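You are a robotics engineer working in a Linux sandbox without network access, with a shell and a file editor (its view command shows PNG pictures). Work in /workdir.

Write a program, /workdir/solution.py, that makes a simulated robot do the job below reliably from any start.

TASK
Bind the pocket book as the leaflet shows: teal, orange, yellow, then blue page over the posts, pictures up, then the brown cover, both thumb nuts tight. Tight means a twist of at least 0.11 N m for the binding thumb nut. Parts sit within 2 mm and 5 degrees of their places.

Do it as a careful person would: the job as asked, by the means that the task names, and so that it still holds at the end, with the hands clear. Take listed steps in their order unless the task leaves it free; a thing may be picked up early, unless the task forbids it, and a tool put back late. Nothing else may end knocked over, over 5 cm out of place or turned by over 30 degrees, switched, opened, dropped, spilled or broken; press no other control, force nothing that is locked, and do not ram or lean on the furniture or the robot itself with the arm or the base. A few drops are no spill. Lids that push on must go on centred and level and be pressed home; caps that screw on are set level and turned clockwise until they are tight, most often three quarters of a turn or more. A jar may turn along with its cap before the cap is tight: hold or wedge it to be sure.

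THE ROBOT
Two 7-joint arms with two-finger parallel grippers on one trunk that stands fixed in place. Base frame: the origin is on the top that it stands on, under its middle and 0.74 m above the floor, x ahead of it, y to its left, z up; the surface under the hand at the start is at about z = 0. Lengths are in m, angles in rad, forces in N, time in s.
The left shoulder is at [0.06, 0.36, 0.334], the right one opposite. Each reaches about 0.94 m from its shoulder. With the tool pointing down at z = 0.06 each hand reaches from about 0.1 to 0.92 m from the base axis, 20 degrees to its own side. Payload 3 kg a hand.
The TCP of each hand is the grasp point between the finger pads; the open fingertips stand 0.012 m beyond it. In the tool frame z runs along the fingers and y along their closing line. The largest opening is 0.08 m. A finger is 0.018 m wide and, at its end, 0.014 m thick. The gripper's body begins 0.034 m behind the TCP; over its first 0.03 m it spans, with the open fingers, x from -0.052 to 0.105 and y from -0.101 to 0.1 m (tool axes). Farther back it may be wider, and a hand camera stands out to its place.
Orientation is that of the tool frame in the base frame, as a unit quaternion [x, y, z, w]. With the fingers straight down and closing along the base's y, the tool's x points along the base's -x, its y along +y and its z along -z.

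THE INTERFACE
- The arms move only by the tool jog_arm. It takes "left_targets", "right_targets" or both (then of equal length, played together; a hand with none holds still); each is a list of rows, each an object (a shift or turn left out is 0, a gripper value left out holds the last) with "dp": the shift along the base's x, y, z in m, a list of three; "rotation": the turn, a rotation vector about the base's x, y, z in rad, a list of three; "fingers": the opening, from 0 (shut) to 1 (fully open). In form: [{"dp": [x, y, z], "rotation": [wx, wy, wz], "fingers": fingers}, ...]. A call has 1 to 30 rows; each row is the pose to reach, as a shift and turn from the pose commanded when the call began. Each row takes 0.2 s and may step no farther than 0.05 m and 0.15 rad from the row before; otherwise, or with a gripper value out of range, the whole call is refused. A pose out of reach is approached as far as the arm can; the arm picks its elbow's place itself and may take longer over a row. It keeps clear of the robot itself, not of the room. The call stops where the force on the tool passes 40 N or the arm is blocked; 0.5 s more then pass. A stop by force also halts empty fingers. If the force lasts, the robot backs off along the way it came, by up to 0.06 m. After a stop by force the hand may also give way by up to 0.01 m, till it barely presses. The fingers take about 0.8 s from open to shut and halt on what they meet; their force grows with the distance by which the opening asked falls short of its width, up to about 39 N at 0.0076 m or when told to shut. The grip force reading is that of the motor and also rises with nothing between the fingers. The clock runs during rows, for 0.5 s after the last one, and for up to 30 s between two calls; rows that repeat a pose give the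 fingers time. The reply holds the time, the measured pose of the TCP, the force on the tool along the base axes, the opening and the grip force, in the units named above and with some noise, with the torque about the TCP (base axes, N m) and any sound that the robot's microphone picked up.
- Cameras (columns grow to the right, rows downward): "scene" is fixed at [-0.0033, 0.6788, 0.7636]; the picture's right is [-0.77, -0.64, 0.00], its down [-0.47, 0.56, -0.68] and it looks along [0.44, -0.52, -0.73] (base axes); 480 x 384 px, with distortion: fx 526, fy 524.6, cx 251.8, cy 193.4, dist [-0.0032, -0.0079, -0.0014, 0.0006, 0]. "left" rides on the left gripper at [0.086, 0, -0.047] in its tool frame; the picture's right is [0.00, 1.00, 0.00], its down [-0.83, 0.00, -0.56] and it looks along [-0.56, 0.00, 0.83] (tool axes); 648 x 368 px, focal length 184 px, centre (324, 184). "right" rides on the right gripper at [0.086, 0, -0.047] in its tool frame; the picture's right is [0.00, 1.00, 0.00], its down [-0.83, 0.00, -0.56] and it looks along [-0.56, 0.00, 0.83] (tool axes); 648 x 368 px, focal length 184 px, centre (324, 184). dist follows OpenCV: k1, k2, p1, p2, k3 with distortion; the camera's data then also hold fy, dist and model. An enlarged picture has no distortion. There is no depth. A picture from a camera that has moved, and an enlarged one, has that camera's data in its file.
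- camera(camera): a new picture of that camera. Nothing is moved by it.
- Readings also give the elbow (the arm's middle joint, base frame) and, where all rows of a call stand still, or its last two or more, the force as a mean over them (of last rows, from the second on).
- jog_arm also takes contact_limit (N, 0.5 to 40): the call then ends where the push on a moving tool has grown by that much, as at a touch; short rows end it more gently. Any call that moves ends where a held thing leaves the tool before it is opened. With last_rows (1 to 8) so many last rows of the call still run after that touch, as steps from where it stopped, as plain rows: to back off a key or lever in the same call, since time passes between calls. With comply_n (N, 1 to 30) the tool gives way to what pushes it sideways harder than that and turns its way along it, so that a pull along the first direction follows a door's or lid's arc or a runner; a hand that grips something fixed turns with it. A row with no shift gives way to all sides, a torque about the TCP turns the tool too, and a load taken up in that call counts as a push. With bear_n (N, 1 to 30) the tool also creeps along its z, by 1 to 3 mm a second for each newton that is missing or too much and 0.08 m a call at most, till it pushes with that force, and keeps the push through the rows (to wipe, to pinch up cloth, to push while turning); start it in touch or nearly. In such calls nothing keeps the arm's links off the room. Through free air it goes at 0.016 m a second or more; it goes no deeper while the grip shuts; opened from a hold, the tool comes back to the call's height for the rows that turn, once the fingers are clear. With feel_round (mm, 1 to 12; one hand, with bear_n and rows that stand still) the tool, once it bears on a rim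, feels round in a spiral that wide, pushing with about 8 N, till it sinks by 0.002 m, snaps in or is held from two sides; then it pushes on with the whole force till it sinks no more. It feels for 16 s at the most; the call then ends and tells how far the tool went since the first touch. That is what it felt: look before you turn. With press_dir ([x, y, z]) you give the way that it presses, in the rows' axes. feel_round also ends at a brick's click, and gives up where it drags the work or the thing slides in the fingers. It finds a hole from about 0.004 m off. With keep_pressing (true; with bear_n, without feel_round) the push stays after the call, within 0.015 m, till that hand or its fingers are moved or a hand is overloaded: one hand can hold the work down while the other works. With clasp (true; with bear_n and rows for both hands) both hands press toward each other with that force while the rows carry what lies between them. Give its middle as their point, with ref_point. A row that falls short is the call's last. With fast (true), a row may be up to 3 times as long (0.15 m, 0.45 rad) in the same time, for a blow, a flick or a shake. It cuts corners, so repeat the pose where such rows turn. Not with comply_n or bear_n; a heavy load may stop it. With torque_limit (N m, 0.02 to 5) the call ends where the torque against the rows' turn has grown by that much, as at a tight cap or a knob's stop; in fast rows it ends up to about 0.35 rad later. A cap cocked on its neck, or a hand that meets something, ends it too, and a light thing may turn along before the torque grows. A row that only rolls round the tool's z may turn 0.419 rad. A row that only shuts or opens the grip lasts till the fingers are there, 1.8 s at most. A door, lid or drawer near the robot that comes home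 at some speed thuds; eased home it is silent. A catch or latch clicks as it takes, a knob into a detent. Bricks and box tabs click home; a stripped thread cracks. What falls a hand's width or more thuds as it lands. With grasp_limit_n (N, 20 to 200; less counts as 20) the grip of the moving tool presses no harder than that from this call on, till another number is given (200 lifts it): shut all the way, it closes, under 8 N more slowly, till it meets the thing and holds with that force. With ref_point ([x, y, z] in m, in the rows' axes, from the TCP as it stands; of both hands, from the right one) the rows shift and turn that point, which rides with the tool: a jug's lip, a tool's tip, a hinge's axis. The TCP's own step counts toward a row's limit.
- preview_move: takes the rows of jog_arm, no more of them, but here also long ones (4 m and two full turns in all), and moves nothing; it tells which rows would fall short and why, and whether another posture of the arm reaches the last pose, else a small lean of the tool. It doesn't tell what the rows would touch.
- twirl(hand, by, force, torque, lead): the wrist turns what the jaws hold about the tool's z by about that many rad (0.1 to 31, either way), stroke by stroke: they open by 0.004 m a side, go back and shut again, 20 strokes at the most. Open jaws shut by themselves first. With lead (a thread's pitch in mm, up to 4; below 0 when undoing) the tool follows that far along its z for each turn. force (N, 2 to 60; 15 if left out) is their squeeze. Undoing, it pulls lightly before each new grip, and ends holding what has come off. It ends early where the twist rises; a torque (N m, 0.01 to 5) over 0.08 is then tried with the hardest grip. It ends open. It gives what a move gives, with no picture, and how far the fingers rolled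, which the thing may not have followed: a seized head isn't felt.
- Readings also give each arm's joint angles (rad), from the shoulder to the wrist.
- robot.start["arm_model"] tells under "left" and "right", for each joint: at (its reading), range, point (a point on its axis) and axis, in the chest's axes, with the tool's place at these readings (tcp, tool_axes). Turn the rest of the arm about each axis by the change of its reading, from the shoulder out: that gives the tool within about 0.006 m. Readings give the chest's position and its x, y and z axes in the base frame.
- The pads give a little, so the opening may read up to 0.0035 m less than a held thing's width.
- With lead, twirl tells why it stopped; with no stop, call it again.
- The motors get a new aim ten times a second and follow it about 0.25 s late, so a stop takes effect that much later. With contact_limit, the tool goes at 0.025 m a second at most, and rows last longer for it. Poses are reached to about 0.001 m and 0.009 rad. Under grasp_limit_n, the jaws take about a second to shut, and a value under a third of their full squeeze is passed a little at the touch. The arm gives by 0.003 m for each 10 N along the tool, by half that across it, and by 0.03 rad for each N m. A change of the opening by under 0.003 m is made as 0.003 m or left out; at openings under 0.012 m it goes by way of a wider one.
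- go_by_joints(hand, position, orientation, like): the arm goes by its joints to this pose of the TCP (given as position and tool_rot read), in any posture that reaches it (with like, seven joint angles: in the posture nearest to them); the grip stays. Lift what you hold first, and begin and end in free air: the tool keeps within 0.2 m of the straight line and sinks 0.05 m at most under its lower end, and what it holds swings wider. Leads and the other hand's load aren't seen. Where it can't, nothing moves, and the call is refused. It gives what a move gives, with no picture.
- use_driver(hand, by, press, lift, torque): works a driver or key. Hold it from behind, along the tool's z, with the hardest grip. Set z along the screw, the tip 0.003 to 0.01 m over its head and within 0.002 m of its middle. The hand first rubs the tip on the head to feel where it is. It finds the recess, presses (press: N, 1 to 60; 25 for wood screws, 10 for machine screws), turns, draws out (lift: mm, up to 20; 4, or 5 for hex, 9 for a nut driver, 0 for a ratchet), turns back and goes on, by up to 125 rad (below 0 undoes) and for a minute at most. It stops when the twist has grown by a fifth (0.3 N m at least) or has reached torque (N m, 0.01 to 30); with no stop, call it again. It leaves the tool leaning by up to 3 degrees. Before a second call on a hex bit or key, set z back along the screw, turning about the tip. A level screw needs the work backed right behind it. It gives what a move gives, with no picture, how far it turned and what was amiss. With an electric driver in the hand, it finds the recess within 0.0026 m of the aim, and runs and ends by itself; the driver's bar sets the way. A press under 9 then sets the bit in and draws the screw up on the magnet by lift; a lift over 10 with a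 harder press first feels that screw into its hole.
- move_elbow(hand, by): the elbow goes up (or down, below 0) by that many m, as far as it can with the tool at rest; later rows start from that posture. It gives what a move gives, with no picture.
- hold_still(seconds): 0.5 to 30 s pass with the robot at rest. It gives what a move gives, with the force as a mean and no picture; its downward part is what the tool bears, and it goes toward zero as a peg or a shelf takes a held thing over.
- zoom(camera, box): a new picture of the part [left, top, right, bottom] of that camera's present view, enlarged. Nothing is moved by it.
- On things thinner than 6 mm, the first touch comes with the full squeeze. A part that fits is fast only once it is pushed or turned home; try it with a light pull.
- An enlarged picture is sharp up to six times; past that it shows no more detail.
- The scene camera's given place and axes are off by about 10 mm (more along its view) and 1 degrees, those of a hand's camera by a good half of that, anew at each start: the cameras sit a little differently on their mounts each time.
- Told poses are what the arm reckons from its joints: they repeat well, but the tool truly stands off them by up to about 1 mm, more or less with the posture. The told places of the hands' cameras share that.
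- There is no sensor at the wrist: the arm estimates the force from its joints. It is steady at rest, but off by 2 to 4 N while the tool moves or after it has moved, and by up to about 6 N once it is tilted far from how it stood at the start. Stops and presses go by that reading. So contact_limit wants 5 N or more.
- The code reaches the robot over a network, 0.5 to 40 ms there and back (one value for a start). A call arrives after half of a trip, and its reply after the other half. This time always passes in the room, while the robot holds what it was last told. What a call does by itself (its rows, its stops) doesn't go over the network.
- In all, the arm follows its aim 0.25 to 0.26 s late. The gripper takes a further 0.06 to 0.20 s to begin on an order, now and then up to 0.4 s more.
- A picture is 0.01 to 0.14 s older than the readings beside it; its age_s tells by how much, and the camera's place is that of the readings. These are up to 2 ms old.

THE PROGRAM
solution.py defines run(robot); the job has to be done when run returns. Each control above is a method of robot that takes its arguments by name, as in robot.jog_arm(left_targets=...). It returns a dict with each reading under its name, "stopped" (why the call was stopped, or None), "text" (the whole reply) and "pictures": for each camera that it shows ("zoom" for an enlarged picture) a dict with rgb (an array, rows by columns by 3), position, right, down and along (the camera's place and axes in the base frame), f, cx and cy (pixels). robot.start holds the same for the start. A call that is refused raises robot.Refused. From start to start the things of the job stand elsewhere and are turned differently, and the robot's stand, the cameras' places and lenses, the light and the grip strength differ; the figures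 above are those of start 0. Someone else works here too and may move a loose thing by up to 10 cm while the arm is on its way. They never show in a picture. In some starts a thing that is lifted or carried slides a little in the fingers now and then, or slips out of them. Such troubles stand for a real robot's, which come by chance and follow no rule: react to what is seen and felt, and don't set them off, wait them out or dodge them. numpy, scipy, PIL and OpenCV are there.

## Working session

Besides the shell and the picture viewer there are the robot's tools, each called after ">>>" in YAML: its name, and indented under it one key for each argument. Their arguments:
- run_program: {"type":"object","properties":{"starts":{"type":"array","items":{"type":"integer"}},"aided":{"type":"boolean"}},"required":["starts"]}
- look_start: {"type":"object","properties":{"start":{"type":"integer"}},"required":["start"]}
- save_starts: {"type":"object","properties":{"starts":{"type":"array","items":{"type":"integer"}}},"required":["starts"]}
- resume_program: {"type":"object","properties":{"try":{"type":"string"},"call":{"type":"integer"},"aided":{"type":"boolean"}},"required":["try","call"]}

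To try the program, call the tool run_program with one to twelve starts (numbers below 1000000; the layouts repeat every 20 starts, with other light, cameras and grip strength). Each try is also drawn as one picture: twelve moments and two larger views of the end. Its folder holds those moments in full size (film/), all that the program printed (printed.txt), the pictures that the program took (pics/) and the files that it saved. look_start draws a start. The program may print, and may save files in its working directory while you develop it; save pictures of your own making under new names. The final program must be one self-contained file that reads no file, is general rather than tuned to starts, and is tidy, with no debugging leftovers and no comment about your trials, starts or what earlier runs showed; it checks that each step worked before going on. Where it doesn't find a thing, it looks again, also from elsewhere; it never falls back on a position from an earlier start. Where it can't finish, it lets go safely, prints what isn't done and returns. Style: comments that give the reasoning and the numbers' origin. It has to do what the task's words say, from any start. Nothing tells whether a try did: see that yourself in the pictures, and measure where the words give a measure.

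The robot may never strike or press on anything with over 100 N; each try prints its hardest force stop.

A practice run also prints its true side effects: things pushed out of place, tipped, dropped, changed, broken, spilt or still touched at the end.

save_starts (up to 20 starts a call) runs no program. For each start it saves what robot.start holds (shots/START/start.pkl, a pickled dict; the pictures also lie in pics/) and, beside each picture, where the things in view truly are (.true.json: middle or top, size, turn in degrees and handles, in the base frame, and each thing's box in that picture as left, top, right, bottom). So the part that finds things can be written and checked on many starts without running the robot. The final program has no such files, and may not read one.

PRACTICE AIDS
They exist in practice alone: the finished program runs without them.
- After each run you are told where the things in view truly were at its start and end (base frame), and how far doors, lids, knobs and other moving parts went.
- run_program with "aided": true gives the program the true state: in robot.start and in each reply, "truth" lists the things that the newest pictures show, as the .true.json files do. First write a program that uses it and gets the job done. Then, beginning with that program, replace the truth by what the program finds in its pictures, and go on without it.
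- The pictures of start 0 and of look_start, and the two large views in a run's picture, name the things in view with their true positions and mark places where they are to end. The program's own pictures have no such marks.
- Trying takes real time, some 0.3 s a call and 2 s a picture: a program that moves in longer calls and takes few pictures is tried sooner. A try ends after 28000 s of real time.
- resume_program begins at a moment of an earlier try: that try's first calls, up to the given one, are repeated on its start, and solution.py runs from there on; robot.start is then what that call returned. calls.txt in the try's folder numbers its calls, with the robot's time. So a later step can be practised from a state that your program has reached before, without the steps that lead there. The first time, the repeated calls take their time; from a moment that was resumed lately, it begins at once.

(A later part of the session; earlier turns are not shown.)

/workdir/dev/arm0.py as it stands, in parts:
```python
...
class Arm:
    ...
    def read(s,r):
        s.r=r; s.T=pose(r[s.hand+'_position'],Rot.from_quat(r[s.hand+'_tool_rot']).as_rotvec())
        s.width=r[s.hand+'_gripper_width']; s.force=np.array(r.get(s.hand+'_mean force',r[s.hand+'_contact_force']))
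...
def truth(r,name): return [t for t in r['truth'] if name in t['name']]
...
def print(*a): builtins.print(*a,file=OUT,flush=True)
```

```bash
cd /workdir; ls; ls dev runs; cat dev/arm0.py
```

```text
dev
pics
runs
shots
solution.py
start0
dev:
arm0.py
e4.py
e5.py
e6.py
e7.py
e8.py
e9.py
kin.py
sheet.py

runs:
002_start0
003_start0
004_start0
005_start0
006_start0
007_start1
007_start12
007_start15
007_start17
007_start18
007_start19
007_start6
007_start7
008_start10
008_start13
008_start3
008_start9
009_start9
010_start9
011_start9
import numpy as np, pickle, cv2
from scipy.spatial.transform import Rotation as Rot
np.set_printoptions(precision=2,suppress=True,linewidth=200)

def pose(p=(0,0,0), w=(0,0,0)):
    T=np.eye(4); T[:3,:3]=Rot.from_rotvec(w).as_matrix(); T[:3,3]=p; return T
def inv(T): return np.linalg.inv(T)
def rotvec(R): return Rot.from_matrix(R[:3,:3]).as_rotvec()
DOWN=pose(w=(0,np.pi,0))
def tool(p,yaw=0.0,tilt=0.0): return pose(p,(0,0,yaw))@pose(w=(0,tilt,0))@DOWN
MOUNT=np.eye(4); MOUNT[:3,:3]=np.array([[0,1,0],[-0.8268,0,-0.5625],[-0.5625,0,0.8268]]).T; MOUNT[:3,3]=[0.0858,0,-0.0473]
LOG=[]
class Arm:
    def __init__(s,robot,hand):
        s.robot,s.hand=robot,hand; s.read(robot.start); s.cmd=s.T.copy()
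    def read(s,r):
        s.r=r; s.T=pose(r[s.hand+'_position'],Rot.from_quat(r[s.hand+'_tool_rot']).as_rotvec())
        s.width=r[s.hand+'_gripper_width']; s.force=np.array(r.get(s.hand+'_mean force',r[s.hand+'_contact_force']))
    def move(s,*way,step=0.04,turn=0.13,hold=1,fingers=None,show=False,**kw):
        rows=[]; a=s.cmd
        for b in way:
            d=b[:3,3]-a[:3,3]; w=rotvec(b@inv(a))
            n=int(max(1,np.ceil(np.linalg.norm(d)/step),np.ceil(np.linalg.norm(w)/turn)))
            for i in range(1,n+1):
                T=pose(w=w*i/n)@a; T[:3,3]=a[:3,3]+d*i/n; rows.append(T)
            a=b
        rows+=[a]*hold
        for k in range(0,len(rows),30):
            part=rows[k:k+30]
            t=[dict(dp=(T[:3,3]-s.cmd[:3,3]).tolist(),rotation=rotvec(T@inv(s.cmd)).tolist()) for T in part]
            if fingers is not None: t[0]['fingers']=fingers
            s.read(s.robot.jog_arm(**{s.hand+'_targets':t},**kw))
            if s.r['stopped'] or 'bear_n' in kw:
                P=np.array([T[:3,3] for T in [s.cmd]+part]); 
                s.cmd=s.T.copy(); break
            s.cmd=part[-1].copy()
        if show or s.r['stopped']: print(s.hand,'at',s.T[:3,3]*1000,'err',(s.T[:3,3]-a[:3,3])*1000,rotvec(s.T@inv(a))*1000,'F',s.force,'Tq',s.r[s.hand+'_torque'],'w',s.width,s.r[s.hand+'_grasp_force'],s.r['stopped'],'t',s.r['clock'])
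        return s.r
    def shift(s,d,**kw): return s.move(pose(d)@s.cmd,**kw)
    def look(s,pt,rad,tag):
        q=(inv(s.T@MOUNT)@np.r_[pt,1])[:3]
        u=324+183.7*q[0]/q[2]; v=184+183.7*q[1]/q[2]; h=max(31,183.7*rad/q[2])
        box=[int(max(0,u-h)),int(max(0,v-h)),int(min(648,u+h)),int(min(368,v+h))]
        try: z=s.robot.zoom(camera=s.hand,box=box)
        except s.robot.Refused as e: print('refused',tag,box,e); return
        LOG.append((tag,s.hand,z['pictures']['zoom'],s.T.copy(),z.get('truth')))
    def snap(s,tag):
        z=s.robot.camera(camera=s.hand); LOG.append((tag,s.hand,z['pictures'][s.hand],s.T.copy(),z.get('truth')))
def truth(r,name): return [t for t in r['truth'] if name in t['name']]
import builtins
OUT=open('dbg.txt','w')
def print(*a): builtins.print(*a,file=OUT,flush=True)
```

```bash
cd /workdir; cat dev/e9.py; cat dev/kin.py; cat dev/sheet.py; cat runs/011_start9/calls.txt | tail -30
```

```text
def run(robot):
    R=Arm(robot,'right')
    def rep(tag):
        r=R.r
        extra=[l[-70:] for l in r['text'].split('\n') if not l.startswith(('left','right','chest','clock'))]
        print(tag,R.T[:3,3]*1000,'F',R.force,'Tq',r['right_torque'][2],R.width,r['right_grasp_force'],'q7',r['right_joint angles'][6],'t',r['clock'],extra,[(t['centre'][2],t['yaw']) for t in truth(r,'nut')[-1:]+truth(r,'back')])
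    p=R.T[:3,3].copy(); st={'a':0.0,'z':0.0}
    def rows(to,z,step=0.41,**f):
        a0,z0=st['a'],st['z']; n=max(1,int(np.ceil(abs(to-a0)/step)))
        st['a'],st['z']=to,z
        return [dict(a=a0+(to-a0)*(i+1)/n,z=z0+(z-z0)*(i+1)/n,**f) for i in range(n)]
    base={'a':0.0,'z':0.0}
    def call(rs,tag,**kw):
        t=[dict(dp=[0,0,x['z']-base['z']],rotation=[0,0,-(x['a']-base['a'])],**({'fingers':x['fingers']} if 'fingers' in x else {})) for x in rs]
        R.read(robot.jog_arm(right_targets=t,**kw)); base.update(st); rep(tag)
    try:
        z=0.0; lead=0.0008/6.283
        call(rows(0,-0.003)+rows(0.3,-0.003),'turn')
        for k in range(9):
            call(rows(st['a'],z)+rows(st['a'],z,fingers=0.42),'open')
            call(rows(-4.2,z)+rows(-4.2,z),'back')
            call(rows(-4.2,z,fingers=0),'shut',grasp_limit_n=30)
            z-=4.5*lead
            call(rows(-4.2,z-0.0035)+rows(0.3,z-0.0035),'turn',torque_limit=0.3)
            if R.r['stopped']: break
        print(R.r['text'])
        R.look(R.T[:3,3]-[0,0,0.015],0.025,'nut_twirl')
        call([dict(a=st['a'],z=st['z'])]*3,'rest')
        call([dict(a=st['a'],z=st['z'],fingers=0.42)]*3,'open')
    finally:
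        pickle.dump(LOG,open('log.pkl','wb'))
import numpy as np, pickle
from scipy.spatial.transform import Rotation as Rot
class Kin:
    def __init__(s, m, chest):
        s.at=np.array(m['at']); s.rng=np.array(m['range']); s.pt=np.array(m['point'])+chest; s.ax=np.array(m['axis']); s.ax/=np.linalg.norm(s.ax,axis=1)[:,None]
        s.tcp=np.array(m['tcp'])+chest; s.R0=np.array(m['tool_axes']).T
    def fk(s,q):
        R=np.eye(3); t=np.zeros(3); A=[];P=[]
        for i in range(7):
            a=R@s.ax[i]; p=R@s.pt[i]+t; A.append(a);P.append(p)
            Ri=Rot.from_rotvec(a*(q[i]-s.at[i])).as_matrix()
            R=Ri@R; t=Ri@(t-p)+p
        return R@s.tcp+t, R@s.R0, np.array(A), np.array(P)
if __name__=='__main__':
    np.set_printoptions(precision=4,suppress=True,linewidth=200)
    d=pickle.load(open('shots/0/start.pkl','rb'))
    k=Kin(d['arm_model']['left'],np.array(d['chest position']))
    for q4 in (0.105,0.3,0.467,0.7,1.0,2.7,2.8,2.9,2.95,3.0,3.037):
        p,R,A,P=k.fk([0,0,0,q4,0,1,0]); print(q4,np.linalg.norm(P[5]-P[0]))
    p,R,A,P=k.fk(k.at); print(R.T@(P[5]-p), R.T@(P[6]-p))
    print(k.fk([0.684, 0.213, 0.007, 2.925, -0.977, 0.002, 1.672])[:2])
import pickle,sys,re
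from PIL import Image, ImageDraw
import numpy as np
def sheet(ims,name,cols=3,scale=1.0):
    w,h=int(648*scale),int(368*scale)
    W=Image.new('RGB',(w*cols,h*((len(ims)+cols-1)//cols)))
    for k,(tag,rgb) in enumerate(ims):
        im=Image.fromarray(rgb).rotate(180).resize((w,h),Image.LANCZOS); ImageDraw.Draw(im).text((3,3),tag,fill=(255,0,255)); W.paste(im,((k%cols)*w,(k//cols)*h))
    W.save(name)
if __name__=='__main__':
    o=pickle.load(open(sys.argv[1]+'/log.pkl','rb'))
    sel=[(f'{i} {t[0]}',t[2]['rgb']) for i,t in enumerate(o) if re.search(sys.argv[2],f'{i} {t[0]}')]
    sheet(sel,'/tmp/s.png',int(sys.argv[3]) if len(sys.argv)>3 else 3,float(sys.argv[4]) if len(sys.argv)>4 else 0.75)
    print(len(sel))
60 95.6 s jog_arm
61 96.9 s jog_arm
62 99.8 s jog_arm
63 101.0 s jog_arm
64 103.9 s jog_arm
65 105.2 s jog_arm
66 108.2 s jog_arm
67 109.3 s jog_arm
68 112.2 s jog_arm
69 113.6 s jog_arm
70 116.5 s jog_arm
71 117.8 s jog_arm
72 120.8 s jog_arm
73 122.1 s jog_arm
74 125.1 s jog_arm
75 126.2 s jog_arm
76 129.2 s jog_arm
77 130.5 s jog_arm
78 133.6 s jog_arm
79 134.7 s jog_arm
80 137.6 s jog_arm
81 138.8 s jog_arm
82 141.7 s jog_arm
83 143.2 s jog_arm
84 146.2 s jog_arm
85 147.5 s jog_arm
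86 150.4 s jog_arm
87 150.4 s zoom
88 151.6 s jog_arm
89 153.6 s jog_arm
```

```bash
cd /workdir; cat runs/011_start9/dbg.txt | cut -c1-260; ls runs/011_start9 runs/011_start9/film | head -40
```

```text
turn [358.3 141.3  58.2] F [-2.9 -2.3  7.3] Tq -0.12 0.0212 29.5 q7 1.426 t 74.8 [] [(0.05, 161.0), (0.033, -90.0)]
open [358.3 141.3  58.1] F [-1.4 -0.2  0.5] Tq -0.07 0.0331 0.1 q7 1.426 t 76.0 [] [(0.051, 161.0), (0.033, -90.0)]
back [358.4 140.6  58.2] F [-0.7 -1.3 -0.9] Tq -0.18 0.0331 0.0 q7 -2.567 t 78.9 [] [(0.051, 161.0), (0.033, -90.0)]
shut [358.3 140.8  58.2] F [-0.68 -1.31 -0.84] Tq -0.16 0.0207 28.0 q7 -2.567 t 80.2 [] [(0.051, 161.0), (0.033, -90.0)]
turn [359.  141.4  57.3] F [ 1.2 -0.4  4.4] Tq -0.11 0.0207 27.8 q7 1.41 t 83.2 [] [(0.05, -94.0), (0.033, -90.0)]
open [358.1 141.5  58. ] F [-0.8 -0.4 -2.2] Tq -0.11 0.0338 0.1 q7 1.412 t 84.3 [] [(0.05, -94.0), (0.033, -90.0)]
back [358.2 141.3  57.4] F [-1.8 -0.3 -0.9] Tq -0.07 0.0338 0.0 q7 -2.567 t 87.2 [] [(0.05, -94.0), (0.033, -90.0)]
shut [358.4 141.2  58.3] F [-1.32  0.11 -0.73] Tq -0.04 0.0212 28.8 q7 -2.567 t 88.6 [] [(0.05, -94.0), (0.033, -90.0)]
turn [359.1 141.6  57.4] F [ 1.2 -0.7  5. ] Tq -0.18 0.0212 29.3 q7 1.419 t 91.5 [] [(0.049, 8.0), (0.033, -90.0)]
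open [357.9 140.5  57.2] F [ 1.3 -1.2 -1.6] Tq 0.07 0.0331 0.1 q7 1.426 t 92.6 [] [(0.049, 8.0), (0.033, -90.0)]
back [358.3 140.4  57.3] F [-0.1 -1.  -0.3] Tq -0.12 0.0331 0.1 q7 -2.559 t 95.6 [] [(0.049, 8.0), (0.033, -90.0)]
shut [358.3 140.6  57.4] F [-0.13 -0.72 -0.1 ] Tq -0.11 0.0209 29.0 q7 -2.56 t 96.9 [] [(0.049, 8.0), (0.033, -91.0)]
turn [358.9 141.6  56.3] F [-1.9  0.   5.6] Tq -0.2 0.0209 28.4 q7 1.428 t 99.8 [] [(0.049, 112.0), (0.033, -90.0)]
open [358.2 140.6  56.4] F [-0.2  0.4  0. ] Tq -0.22 0.0338 0.2 q7 1.428 t 101.0 [] [(0.049, 112.0), (0.033, -91.0)]
back [358.1 140.5  56.1] F [1.4 0.  0.1] Tq -0.13 0.0338 0.1 q7 -2.559 t 103.9 [] [(0.049, 112.0), (0.033, -91.0)]
shut [358.1 140.6  56.2] F [1.36 0.07 0.12] Tq -0.09 0.0209 28.9 q7 -2.559 t 105.2 [] [(0.049, 112.0), (0.033, -91.0)]
turn [358.9 141.4  55.3] F [ 1.1 -3.2  5.5] Tq -0.14 0.0209 28.3 q7 1.421 t 108.2 [] [(0.048, -147.0), (0.033, -90.0)]
open [357.8 140.8  56.2] F [ 0.8 -0.2 -2.2] Tq -0.06 0.0338 0.1 q7 1.41 t 109.3 [] [(0.048, -147.0), (0.033, -90.0)]
back [358.5 141.3  56.3] F [-1.2 -1.4 -1.3] Tq -0.11 0.0338 0.1 q7 -2.567 t 112.2 [] [(0.048, -147.0), (0.033, -90.0)]
shut [358.3 141.4  56.2] F [-1.14 -1.65 -1.14] Tq -0.08 0.0212 28.4 q7 -2.559 t 113.6 [] [(0.048, -147.0), (0.033, -90.0)]
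turn [358.8 141.8  55.3] F [-2.5 -1.2  5.9] Tq -0.23 0.0212 28.6 q7 1.421 t 116.5 [] [(0.048, -44.0), (0.033, -91.0)]
open [358.1 140.9  55.2] F [-1.9 -1.8 -0.2] Tq -0.15 0.0331 0.1 q7 1.421 t 117.8 [] [(0.048, -44.0), (0.033, -91.0)]
back [358.6 140.4  55.4] F [-1.3  1.9 -1.8] Tq -0.11 0.0331 0.0 q7 -2.562 t 120.8 [] [(0.048, -44.0), (0.033, -91.0)]
shut [358.6 140.6  55.5] F [-1.31  1.94 -1.45] Tq -0.13 0.0207 29.7 q7 -2.56 t 122.1 [] [(0.048, -44.0), (0.033, -91.0)]
turn [359.2 141.4  54.6] F [0.  1.4 4.3] Tq -0.18 0.0207 30.1 q7 1.429 t 125.1 [] [(0.047, 58.0), (0.033, -91.0)]
open [358.4 140.4  54.6] F [ 0.   1.7 -0.7] Tq -0.19 0.0338 0.0 q7 1.429 t 126.2 [] [(0.047, 58.0), (0.033, -91.0)]
back [358.  141.5  55. ] F [-0.5 -0.6 -0.9] Tq -0.17 0.0338 0.0 q7 -2.564 t 129.2 [] [(0.047, 58.0), (0.033, -91.0)]
shut [358.5 141.3  54.8] F [-0.02 -1.11 -0.78] Tq -0.18 0.0212 29.5 q7 -2.562 t 130.5 [] [(0.047, 58.0), (0.033, -91.0)]
turn [359.  141.6  53.6] F [ 0.8 -0.8  4.5] Tq -0.11 0.0212 28.9 q7 1.415 t 133.6 [] [(0.046, 160.0), (0.033, -91.0)]
open [358.3 141.   53.6] F [ 0.2 -1.6 -1.3] Tq -0.11 0.0331 0.0 q7 1.421 t 134.7 [] [(0.047, 160.0), (0.033, -91.0)]
back [358.  140.7  54.1] F [-1.5 -1.  -1.9] Tq -0.19 0.0331 0.1 q7 -2.559 t 137.6 [] [(0.047, 160.0), (0.033, -91.0)]
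shut [358.1 140.8  54.1] F [-1.41 -1.13 -1.74] Tq -0.16 0.0209 28.5 q7 -2.559 t 138.8 [] [(0.047, 160.0), (0.033, -91.0)]
turn [359.  141.4  52.9] F [ 0.7 -1.   3.8] Tq -0.13 0.0207 28.2 q7 1.426 t 141.7 [] [(0.046, -94.0), (0.033, -91.0)]
open [358.  140.8  53. ] F [-1.5 -0.6 -1.7] Tq -0.18 0.0338 0.1 q7 1.421 t 143.2 [] [(0.046, -94.0), (0.033, -91.0)]
back [358.3 140.8  53.3] F [-0.7 -2.2 -2.1] Tq -0.04 0.0338 0.2 q7 -2.56 t 146.2 [] [(0.046, -94.0), (0.033, -91.0)]
shut [358.2 140.9  53.2] F [-0.56 -2.11 -1.87] Tq 0.0 0.0212 28.4 q7 -2.56 t 147.5 [] [(0.046, -94.0), (0.033, -91.0)]
turn [360.  141.   52.8] F [ 2.8 -0.8  3.3] Tq -0.03 0.0212 28.4 q7 1.421 t 150.4 [] [(0.046, 8.0), (0.033, 129.0)]
clock: 150.4
left_position: [0.3599, 0.3998, 0.2]
left_tool_rot: [0.001, 0.955, 0.0, -0.296]
left_contact_force: [-2.2, -2.9, 2.4]
left_torque: [0.39, -0.52, -0.19]
left_gripper_width: 0.072
left_grasp_force: 0.0
left_joint angles: [-0.082, -0.152, -0.017, 2.585, -0.059, 1.306, -0.066]
left_elbow: [0.0941, 0.3639, 0.6592]
right_position: [0.36, 0.141, 0.0528]
right_tool_rot: [0.15, 0.989, 0.002, 0.0]
right_contact_force: [2.8, -0.8, 3.3]
right_torque: [0.02, 0.06, -0.03]
right_gripper_width: 0.0212
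right_grasp_force: 28.4
right_joint angles: [0.908, 0.569, 0.115, 2.075, -0.129, 0.501, 1.421]
right_elbow: [0.2001, -0.1661, 0.5561]
right joints allow a turn about the tool's z of: [1.396, -5.585]
chest position: [0.0001, 0.0, 0.334]
chest axes: [[1.0, 0.0, 0.0], [0.0, 1.0, 0.0], [0.0, 0.0, 1.0]]
rest [360.  141.   52.8] F [ 2.43 -2.57  4.25] Tq -0.07 0.0212 28.9 q7 1.422 t 151.6 [] [(0.046, 8.0), (0.033, 129.0)]
open [360.  140.9  52.8] F [ 0.11 -0.64 -1.6 ] Tq -0.13 0.034 0.1 q7 1.421 t 153.6 [] [(0.047, 8.0), (0.032, 129.0)]
runs/011_start9:
calls.txt
dbg.txt
film
film.png
log.pkl
pics
printed.txt
solution.py

runs/011_start9/film:
00_74s.png
01_79s.png
02_84s.png
03_92s.png
04_97s.png
05_104s.png
06_112s.png
07_121s.png
08_129s.png
09_138s.png
10_146s.png
11_154s.png
```

View /workdir/start0/pics/000_scene.png

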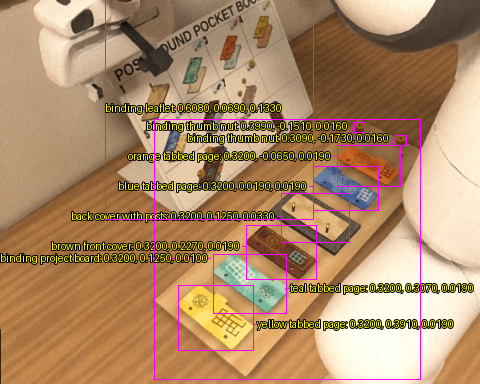

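```bash
cd /workdir; cat > dev/e10.py <<'EOF'
def run(robot):
    R=Arm(robot,'right')
    A={'a':0}
    def rep(tag):
        r=R.r
        extra=[l[-70:] for l in r['text'].split('\n') if not l.startswith(('left','right','chest','clock'))]
        print(tag,'a %.2f'%A['a'],R.T[:3,3]*1000,'F',R.force,'Tq',r['right_torque'],R.width,r['right_grasp_force'],'q7',r['right_joint angles'][6],'t',r['clock'],extra,[(t['centre'][2],t['yaw']) for t in truth(r,'nut')[-1:]+truth(r,'back')])
    def go(a,n=1,dz=0,hold=1,**kw):
        t=[dict(dp=[0,0,dz*(i+1)/n],rotation=[0,0,-a*(i+1)/n]) for i in range(n)]
        t+=[dict(t[-1]) for _ in range(hold)]
        if 'fingers' in kw: t[0]['fingers']=kw.pop('fingers')
        A['a']+=a
        R.read(robot.jog_arm(right_targets=t,**kw))
    go(0,hold=3,fingers=0,grasp_limit_n=200); rep('grip')
    go(0,hold=8,bear_n=20); rep('bear')
    go(0,hold=2); rep('still')
    go(0.8,n=3); rep('turn')
    for k in range(30):
        go(0.1); rep('step')
        if R.r['stopped']: break
    for k in range(3):
        R.read(robot.hold_still(seconds=1)); rep('hold')
    go(0,dz=0.006,n=2); rep('up')
    go(0,hold=2,fingers=0.42); rep('open')
EOF
cat dev/arm0.py dev/e10.py > solution.py
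```

```text
(no output)
```

>>> resume_program:
  try: "011_start9"
  call: 85
  aided: true

```text
start 9: the program ran to its end; ended at 189 s after 39 calls; force stops 0; side effects: bk front is still touched; picture: runs/012_start9/film.png
truly, at the start (base frame, m): back cover with posts middle [0.32, 0.125, 0.033], turned -90.0 degrees; teal tabbed page middle [0.32, 0.307, 0.019], turned -90.0 degrees; orange tabbed page middle [0.32, -0.065, 0.019], turned -90.0 degrees; yellow tabbed page middle [0.32, 0.391, 0.019], turned -90.0 degrees; blue tabbed page middle [0.32, 0.019, 0.019], turned -90.0 degrees; brown front cover middle [0.32, 0.227, 0.019], turned -90.0 degrees; binding thumb nut middle [0.204, 0.047, 0.007], turned 68.0 degrees; binding thumb nut middle [0.379, -0.17, 0.016], turned 178.0 degrees; binding leaflet middle [0.618, 0.116, 0.133], turned -88.0 degrees; binding project board middle [0.32, 0.125, 0.01], turned -90.0 degrees
truly, at the end (base frame, m): back cover with posts middle [0.319, 0.131, 0.033], turned -97.0 degrees; teal tabbed page middle [0.318, 0.127, 0.024], turned -97.0 degrees; orange tabbed page middle [0.318, 0.127, 0.027], turned -97.0 degrees; yellow tabbed page middle [0.318, 0.127, 0.03], turned -97.0 degrees; blue tabbed page middle [0.318, 0.127, 0.033], turned -97.0 degrees; brown front cover middle [0.319, 0.131, 0.037], turned -97.0 degrees; binding thumb nut middle [0.204, 0.047, 0.007], turned 68.0 degrees; binding thumb nut middle [0.359, 0.142, 0.046], turned 110.0 degrees; binding project board middle [0.321, 0.126, 0.01], turned -90.0 degrees; binding leaflet middle [0.618, 0.116, 0.133], turned -88.0 degrees
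```

```bash
cd /workdir; cat runs/012_start9/dbg.txt | cut -c1-200
```

```text
grip a 0.00 [358.  140.9  53. ] F [-0.48 -2.13 -1.75] Tq [0.22, -0.11, -0.01] 0.0209 37.7 q7 -2.56 t 148.8 [] [(0.046, -94.0), (0.033, -91.0)]
bear a 0.00 [358.1 141.   52.8] F [-3.94 -9.58 18.22] Tq [0.1, -0.13, -0.06] 0.0209 37.1 q7 -2.559 t 151.2 [] [(0.046, -94.0), (0.033, -91.0)]
still a 0.00 [358.1 141.1  52.7] F [-4.06 -9.55 18.59] Tq [0.09, -0.13, -0.05] 0.0209 38.1 q7 -2.559 t 152.3 [] [(0.046, -94.0), (0.033, -91.0)]
turn a 0.80 [358.3 141.   52.6] F [-5.1 -6.9 19.8] Tq [-0.05, -0.03, -0.18] 0.0209 37.8 q7 -1.815 t 153.6 [] [(0.046, -140.0), (0.033, -91.0)]
step a 0.90 [358.4 141.   52.6] F [-4.8 -7.5 19.4] Tq [0.0, -0.14, -0.17] 0.0209 37.6 q7 -1.723 t 154.5 [] [(0.046, -146.0), (0.033, -91.0)]
step a 1.00 [358.4 141.   52.5] F [-5.5 -7.6 19.2] Tq [-0.21, -0.12, -0.03] 0.0209 37.8 q7 -1.641 t 155.5 [] [(0.046, -152.0), (0.033, -91.0)]
step a 1.10 [358.4 141.   52.5] F [-6.6 -8.2 18.4] Tq [0.13, -0.16, -0.05] 0.0209 37.1 q7 -1.546 t 156.4 [] [(0.046, -157.0), (0.033, -91.0)]
step a 1.20 [358.5 141.   52.5] F [-4.  -7.9 19. ] Tq [0.0, 0.21, 0.0] 0.0209 37.3 q7 -1.461 t 157.3 [] [(0.046, -163.0), (0.033, -91.0)]
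step a 1.30 [358.5 141.   52.5] F [-5.6 -6.7 20.3] Tq [-0.07, -0.14, 0.0] 0.0209 37.4 q7 -1.367 t 158.3 [] [(0.046, -169.0), (0.033, -91.0)]
step a 1.40 [358.5 141.   52.5] F [-4.9 -6.8 20.5] Tq [-0.29, 0.0, -0.07] 0.0209 37.5 q7 -1.276 t 159.2 [] [(0.046, -175.0), (0.033, -91.0)]
step a 1.50 [358.5 141.   52.5] F [-6.  -7.7 18.4] Tq [0.0, -0.08, -0.05] 0.0209 37.6 q7 -1.19 t 160.1 [] [(0.046, 180.0), (0.033, -91.0)]
step a 1.60 [358.5 141.   52.5] F [-5.2 -8.4 18.7] Tq [0.16, -0.14, -0.13] 0.0209 37.6 q7 -1.1 t 161.1 [] [(0.046, 174.0), (0.033, -91.0)]
step a 1.70 [358.5 141.   52.5] F [-4.2 -9.2 18.5] Tq [-0.06, 0.14, -0.12] 0.0209 37.4 q7 -1.014 t 162.0 [] [(0.046, 169.0), (0.033, -91.0)]
step a 1.80 [358.5 141.   52.5] F [-4.3 -8.4 19. ] Tq [0.02, -0.09, 0.08] 0.0209 37.2 q7 -0.923 t 162.9 [] [(0.046, 163.0), (0.033, -91.0)]
step a 1.90 [358.5 141.   52.5] F [-5.5 -8.9 19.1] Tq [-0.02, -0.1, 0.09] 0.0209 36.9 q7 -0.834 t 163.8 [] [(0.046, 157.0), (0.033, -91.0)]
step a 2.00 [358.5 141.   52.6] F [-4.4 -9.1 18.2] Tq [0.08, 0.1, 0.0] 0.0209 37.5 q7 -0.745 t 164.8 [] [(0.046, 151.0), (0.033, -91.0)]
step a 2.10 [358.4 141.1  52.6] F [-4.6 -7.7 19. ] Tq [-0.15, 0.09, 0.07] 0.0209 37.1 q7 -0.661 t 165.7 [] [(0.046, 146.0), (0.033, -91.0)]
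step a 2.20 [358.4 141.4  52.6] F [-4.8 -8.1 17.9] Tq [-0.22, -0.01, 0.09] 0.0209 37.5 q7 -0.576 t 166.7 [] [(0.046, 140.0), (0.033, -92.0)]
step a 2.30 [358.6 142.4  52.6] F [-3.7 -2.1 14.9] Tq [-0.12, 0.16, 0.01] 0.0209 36.7 q7 -0.489 t 167.6 [] [(0.046, 135.0), (0.033, -94.0)]
step a 2.40 [358.6 142.4  52.6] F [-3.5 -4.3 15.9] Tq [0.09, 0.03, 0.14] 0.0209 37.4 q7 -0.403 t 168.5 [] [(0.046, 130.0), (0.033, -94.0)]
step a 2.50 [358.6 142.2  52.7] F [-3.9 -4.2 15.5] Tq [0.29, 0.18, 0.14] 0.0209 37.5 q7 -0.312 t 169.4 [] [(0.046, 129.0), (0.033, -94.0)]
step a 2.60 [358.6 142.6  52.7] F [-4.2 -3.3 16.1] Tq [0.23, -0.01, -0.1] 0.0209 36.7 q7 -0.222 t 170.4 [] [(0.046, 129.0), (0.033, -94.0)]
step a 2.70 [358.6 142.7  52.7] F [-3.3 -2.7 16.9] Tq [-0.02, -0.02, 0.03] 0.0207 36.6 q7 -0.134 t 171.3 [] [(0.046, 129.0), (0.033, -94.0)]
step a 2.80 [358.4 143.2  52.7] F [-3.1 -1.9 15.9] Tq [0.08, 0.08, 0.12] 0.0207 35.8 q7 -0.052 t 172.2 [] [(0.046, 127.0), (0.033, -95.0)]
step a 2.90 [358.4 143.4  52.7] F [-3.  -3.4 16.9] Tq [0.24, 0.06, 0.15] 0.0207 37.0 q7 0.035 t 173.2 [] [(0.046, 123.0), (0.033, -95.0)]
step a 3.00 [358.4 143.7  52.6] F [-3.3 -0.4 15.8] Tq [0.04, -0.16, 0.13] 0.0207 36.6 q7 0.117 t 174.1 [] [(0.046, 119.0), (0.033, -96.0)]
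step a 3.10 [358.9 143.9  52.5] F [-1.6 -0.3 15.4] Tq [0.13, 0.03, -0.02] 0.0207 37.1 q7 0.202 t 175.0 [] [(0.046, 113.0), (0.033, -97.0)]
step a 3.20 [358.9 143.9  52.6] F [-1.7  0.2 13.5] Tq [0.25, -0.22, 0.1] 0.0209 37.2 q7 0.29 t 176.0 [] [(0.046, 113.0), (0.033, -97.0)]
step a 3.30 [358.8 143.8  52.6] F [-4.5  0.1 14.8] Tq [0.04, -0.18, -0.01] 0.0209 37.6 q7 0.377 t 176.9 [] [(0.046, 112.0), (0.033, -97.0)]
step a 3.40 [358.9 143.8  52.6] F [-1.6  1.  14.5] Tq [-0.07, -0.2, 0.03] 0.0209 36.5 q7 0.469 t 177.8 [] [(0.046, 112.0), (0.033, -97.0)]
step a 3.50 [358.9 143.8  52.6] F [-4.5  0.1 14.2] Tq [0.15, -0.3, -0.06] 0.0207 35.9 q7 0.555 t 178.8 [] [(0.046, 112.0), (0.033, -97.0)]
step a 3.60 [358.9 143.8  52.6] F [-2.6 -0.6 14. ] Tq [0.21, -0.07, 0.3] 0.0207 35.7 q7 0.637 t 179.7 [] [(0.046, 112.0), (0.033, -97.0)]
step a 3.70 [358.9 143.8  52.6] F [-3.7 -0.2 14.2] Tq [0.17, -0.1, 0.15] 0.0207 36.8 q7 0.719 t 180.6 [] [(0.046, 111.0), (0.033, -97.0)]
step a 3.80 [359.1 143.8  52.6] F [-2.1  2.  14. ] Tq [-0.04, -0.25, 0.17] 0.0209 37.4 q7 0.803 t 181.6 [] [(0.046, 110.0), (0.033, -97.0)]
hold a 3.80 [359.1 143.8  52.6] F [-2.1   2.02 13.97] Tq [-0.05, -0.33, 0.1] 0.0209 38.0 q7 0.806 t 183.1 [] [(0.046, 110.0), (0.033, -97.0)]
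hold a 3.80 [359.2 143.8  52.6] F [-2.16  2.02 13.97] Tq [-0.06, -0.22, 0.13] 0.0209 38.0 q7 0.806 t 184.6 [] [(0.046, 110.0), (0.033, -97.0)]
hold a 3.80 [359.2 143.8  52.6] F [-2.19  2.01 13.98] Tq [-0.13, -0.34, 0.15] 0.0209 37.7 q7 0.806 t 186.1 [] [(0.046, 110.0), (0.033, -97.0)]
up a 3.80 [358.6 142.   52.6] F [-0.9  3.3  2.2] Tq [0.06, -0.23, -0.11] 0.0209 37.4 q7 0.806 t 187.3 [] [(0.046, 110.0), (0.033, -97.0)]
open a 3.80 [358.7 140.7  51. ] F [-1.97 -0.48  1.91] Tq [0.0, -0.2, -0.22] 0.034 0.2 q7 0.808 t 188.6 [] [(0.046, 110.0), (0.033, -97.0)]
```

```bash
cd /workdir; cat > dev/e11.py <<'EOF'
def run(robot):
    R=Arm(robot,'right')
    A={'a':0}
    def rep(tag):
        r=R.r
        extra=[l[-70:] for l in r['text'].split('\n') if not l.startswith(('left','right','chest','clock'))]
        print(tag,'a %.2f'%A['a'],R.T[:3,3]*1000,'F',R.force,'Tq',r['right_torque'][2],R.width,r['right_grasp_force'],extra,[(t['centre'][2],t['yaw']) for t in truth(r,'nut')[-1:]+truth(r,'back')])
    def go(a,n=1,dz=0,hold=1,**kw):
        t=[dict(dp=[0,0,dz*(i+1)/n],rotation=[0,0,-a*(i+1)/n]) for i in range(n)]
        t+=[dict(t[-1]) for _ in range(hold)]
        if 'fingers' in kw: t[0]['fingers']=kw.pop('fingers')
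        A['a']+=a
        R.read(robot.jog_arm(right_targets=t,**kw))
    go(0,dz=0.003); rep('up')
    for k in range(3): R.read(robot.hold_still(seconds=0.5)); rep('hold')
    for k in range(4): go(-0.01,n=5,hold=0); rep('slow.01/5')
    for k in range(4): go(0.03,n=5,hold=0); rep('slow.03/5')
    for k in range(4): go(-0.02,n=1,hold=0); rep('.02/1')
    go(0,hold=3,fingers=0,grasp_limit_n=200); rep('grip')
    for k in range(7): go(0,dz=-0.002,hold=2); rep('press')
    go(0.6,n=2); rep('turn')
    for k in range(32):
        go(0.1,hold=0); rep('step')
        if R.r['stopped']: break
    for k in range(4): go(0.01,n=5,hold=0); rep('slow')
    for k in range(4): go(-0.01,n=5,hold=0); rep('slowback')
    go(0,dz=0.014,n=2); rep('up')
    go(0,hold=2,fingers=0.42); rep('open')
EOF
cat dev/arm0.py dev/e11.py > solution.py
```

```text
(no output)
```

>>> resume_program:
  try: "011_start9"
  call: 84
  aided: true

```text
start 9: the program ran to its end; ended at 210 s after 61 calls; force stops 1, the hardest at 40 N; side effects: none; picture: runs/013_start9/film.png
truly, at the start (base frame, m): back cover with posts middle [0.32, 0.125, 0.033], turned -90.0 degrees; teal tabbed page middle [0.32, 0.307, 0.019], turned -90.0 degrees; orange tabbed page middle [0.32, -0.065, 0.019], turned -90.0 degrees; yellow tabbed page middle [0.32, 0.391, 0.019], turned -90.0 degrees; blue tabbed page middle [0.32, 0.019, 0.019], turned -90.0 degrees; brown front cover middle [0.32, 0.227, 0.019], turned -90.0 degrees; binding thumb nut middle [0.204, 0.047, 0.007], turned 68.0 degrees; binding thumb nut middle [0.379, -0.17, 0.016], turned 178.0 degrees; binding leaflet middle [0.618, 0.116, 0.133], turned -88.0 degrees; binding project board middle [0.32, 0.125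, 0.01], turned -90.0 degrees
truly, at the end (base frame, m): back cover with posts middle [0.317, 0.133, 0.033], turned -102.0 degrees; teal tabbed page middle [0.316, 0.129, 0.024], turned -102.0 degrees; orange tabbed page middle [0.316, 0.129, 0.027], turned -102.0 degrees; yellow tabbed page middle [0.316, 0.129, 0.03], turned -102.0 degrees; blue tabbed page middle [0.317, 0.129, 0.033], turned -102.0 degrees; brown front cover middle [0.317, 0.133, 0.037], turned -102.0 degrees; binding thumb nut middle [0.204, 0.047, 0.007], turned 68.0 degrees; binding thumb nut middle [0.358, 0.141, 0.046], turned 103.0 degrees; binding project board middle [0.32, 0.126, 0.01], turned -90.0 degrees; binding leaflet middle [0.618, 0.116, 0.133], turned -88.0 degrees
```

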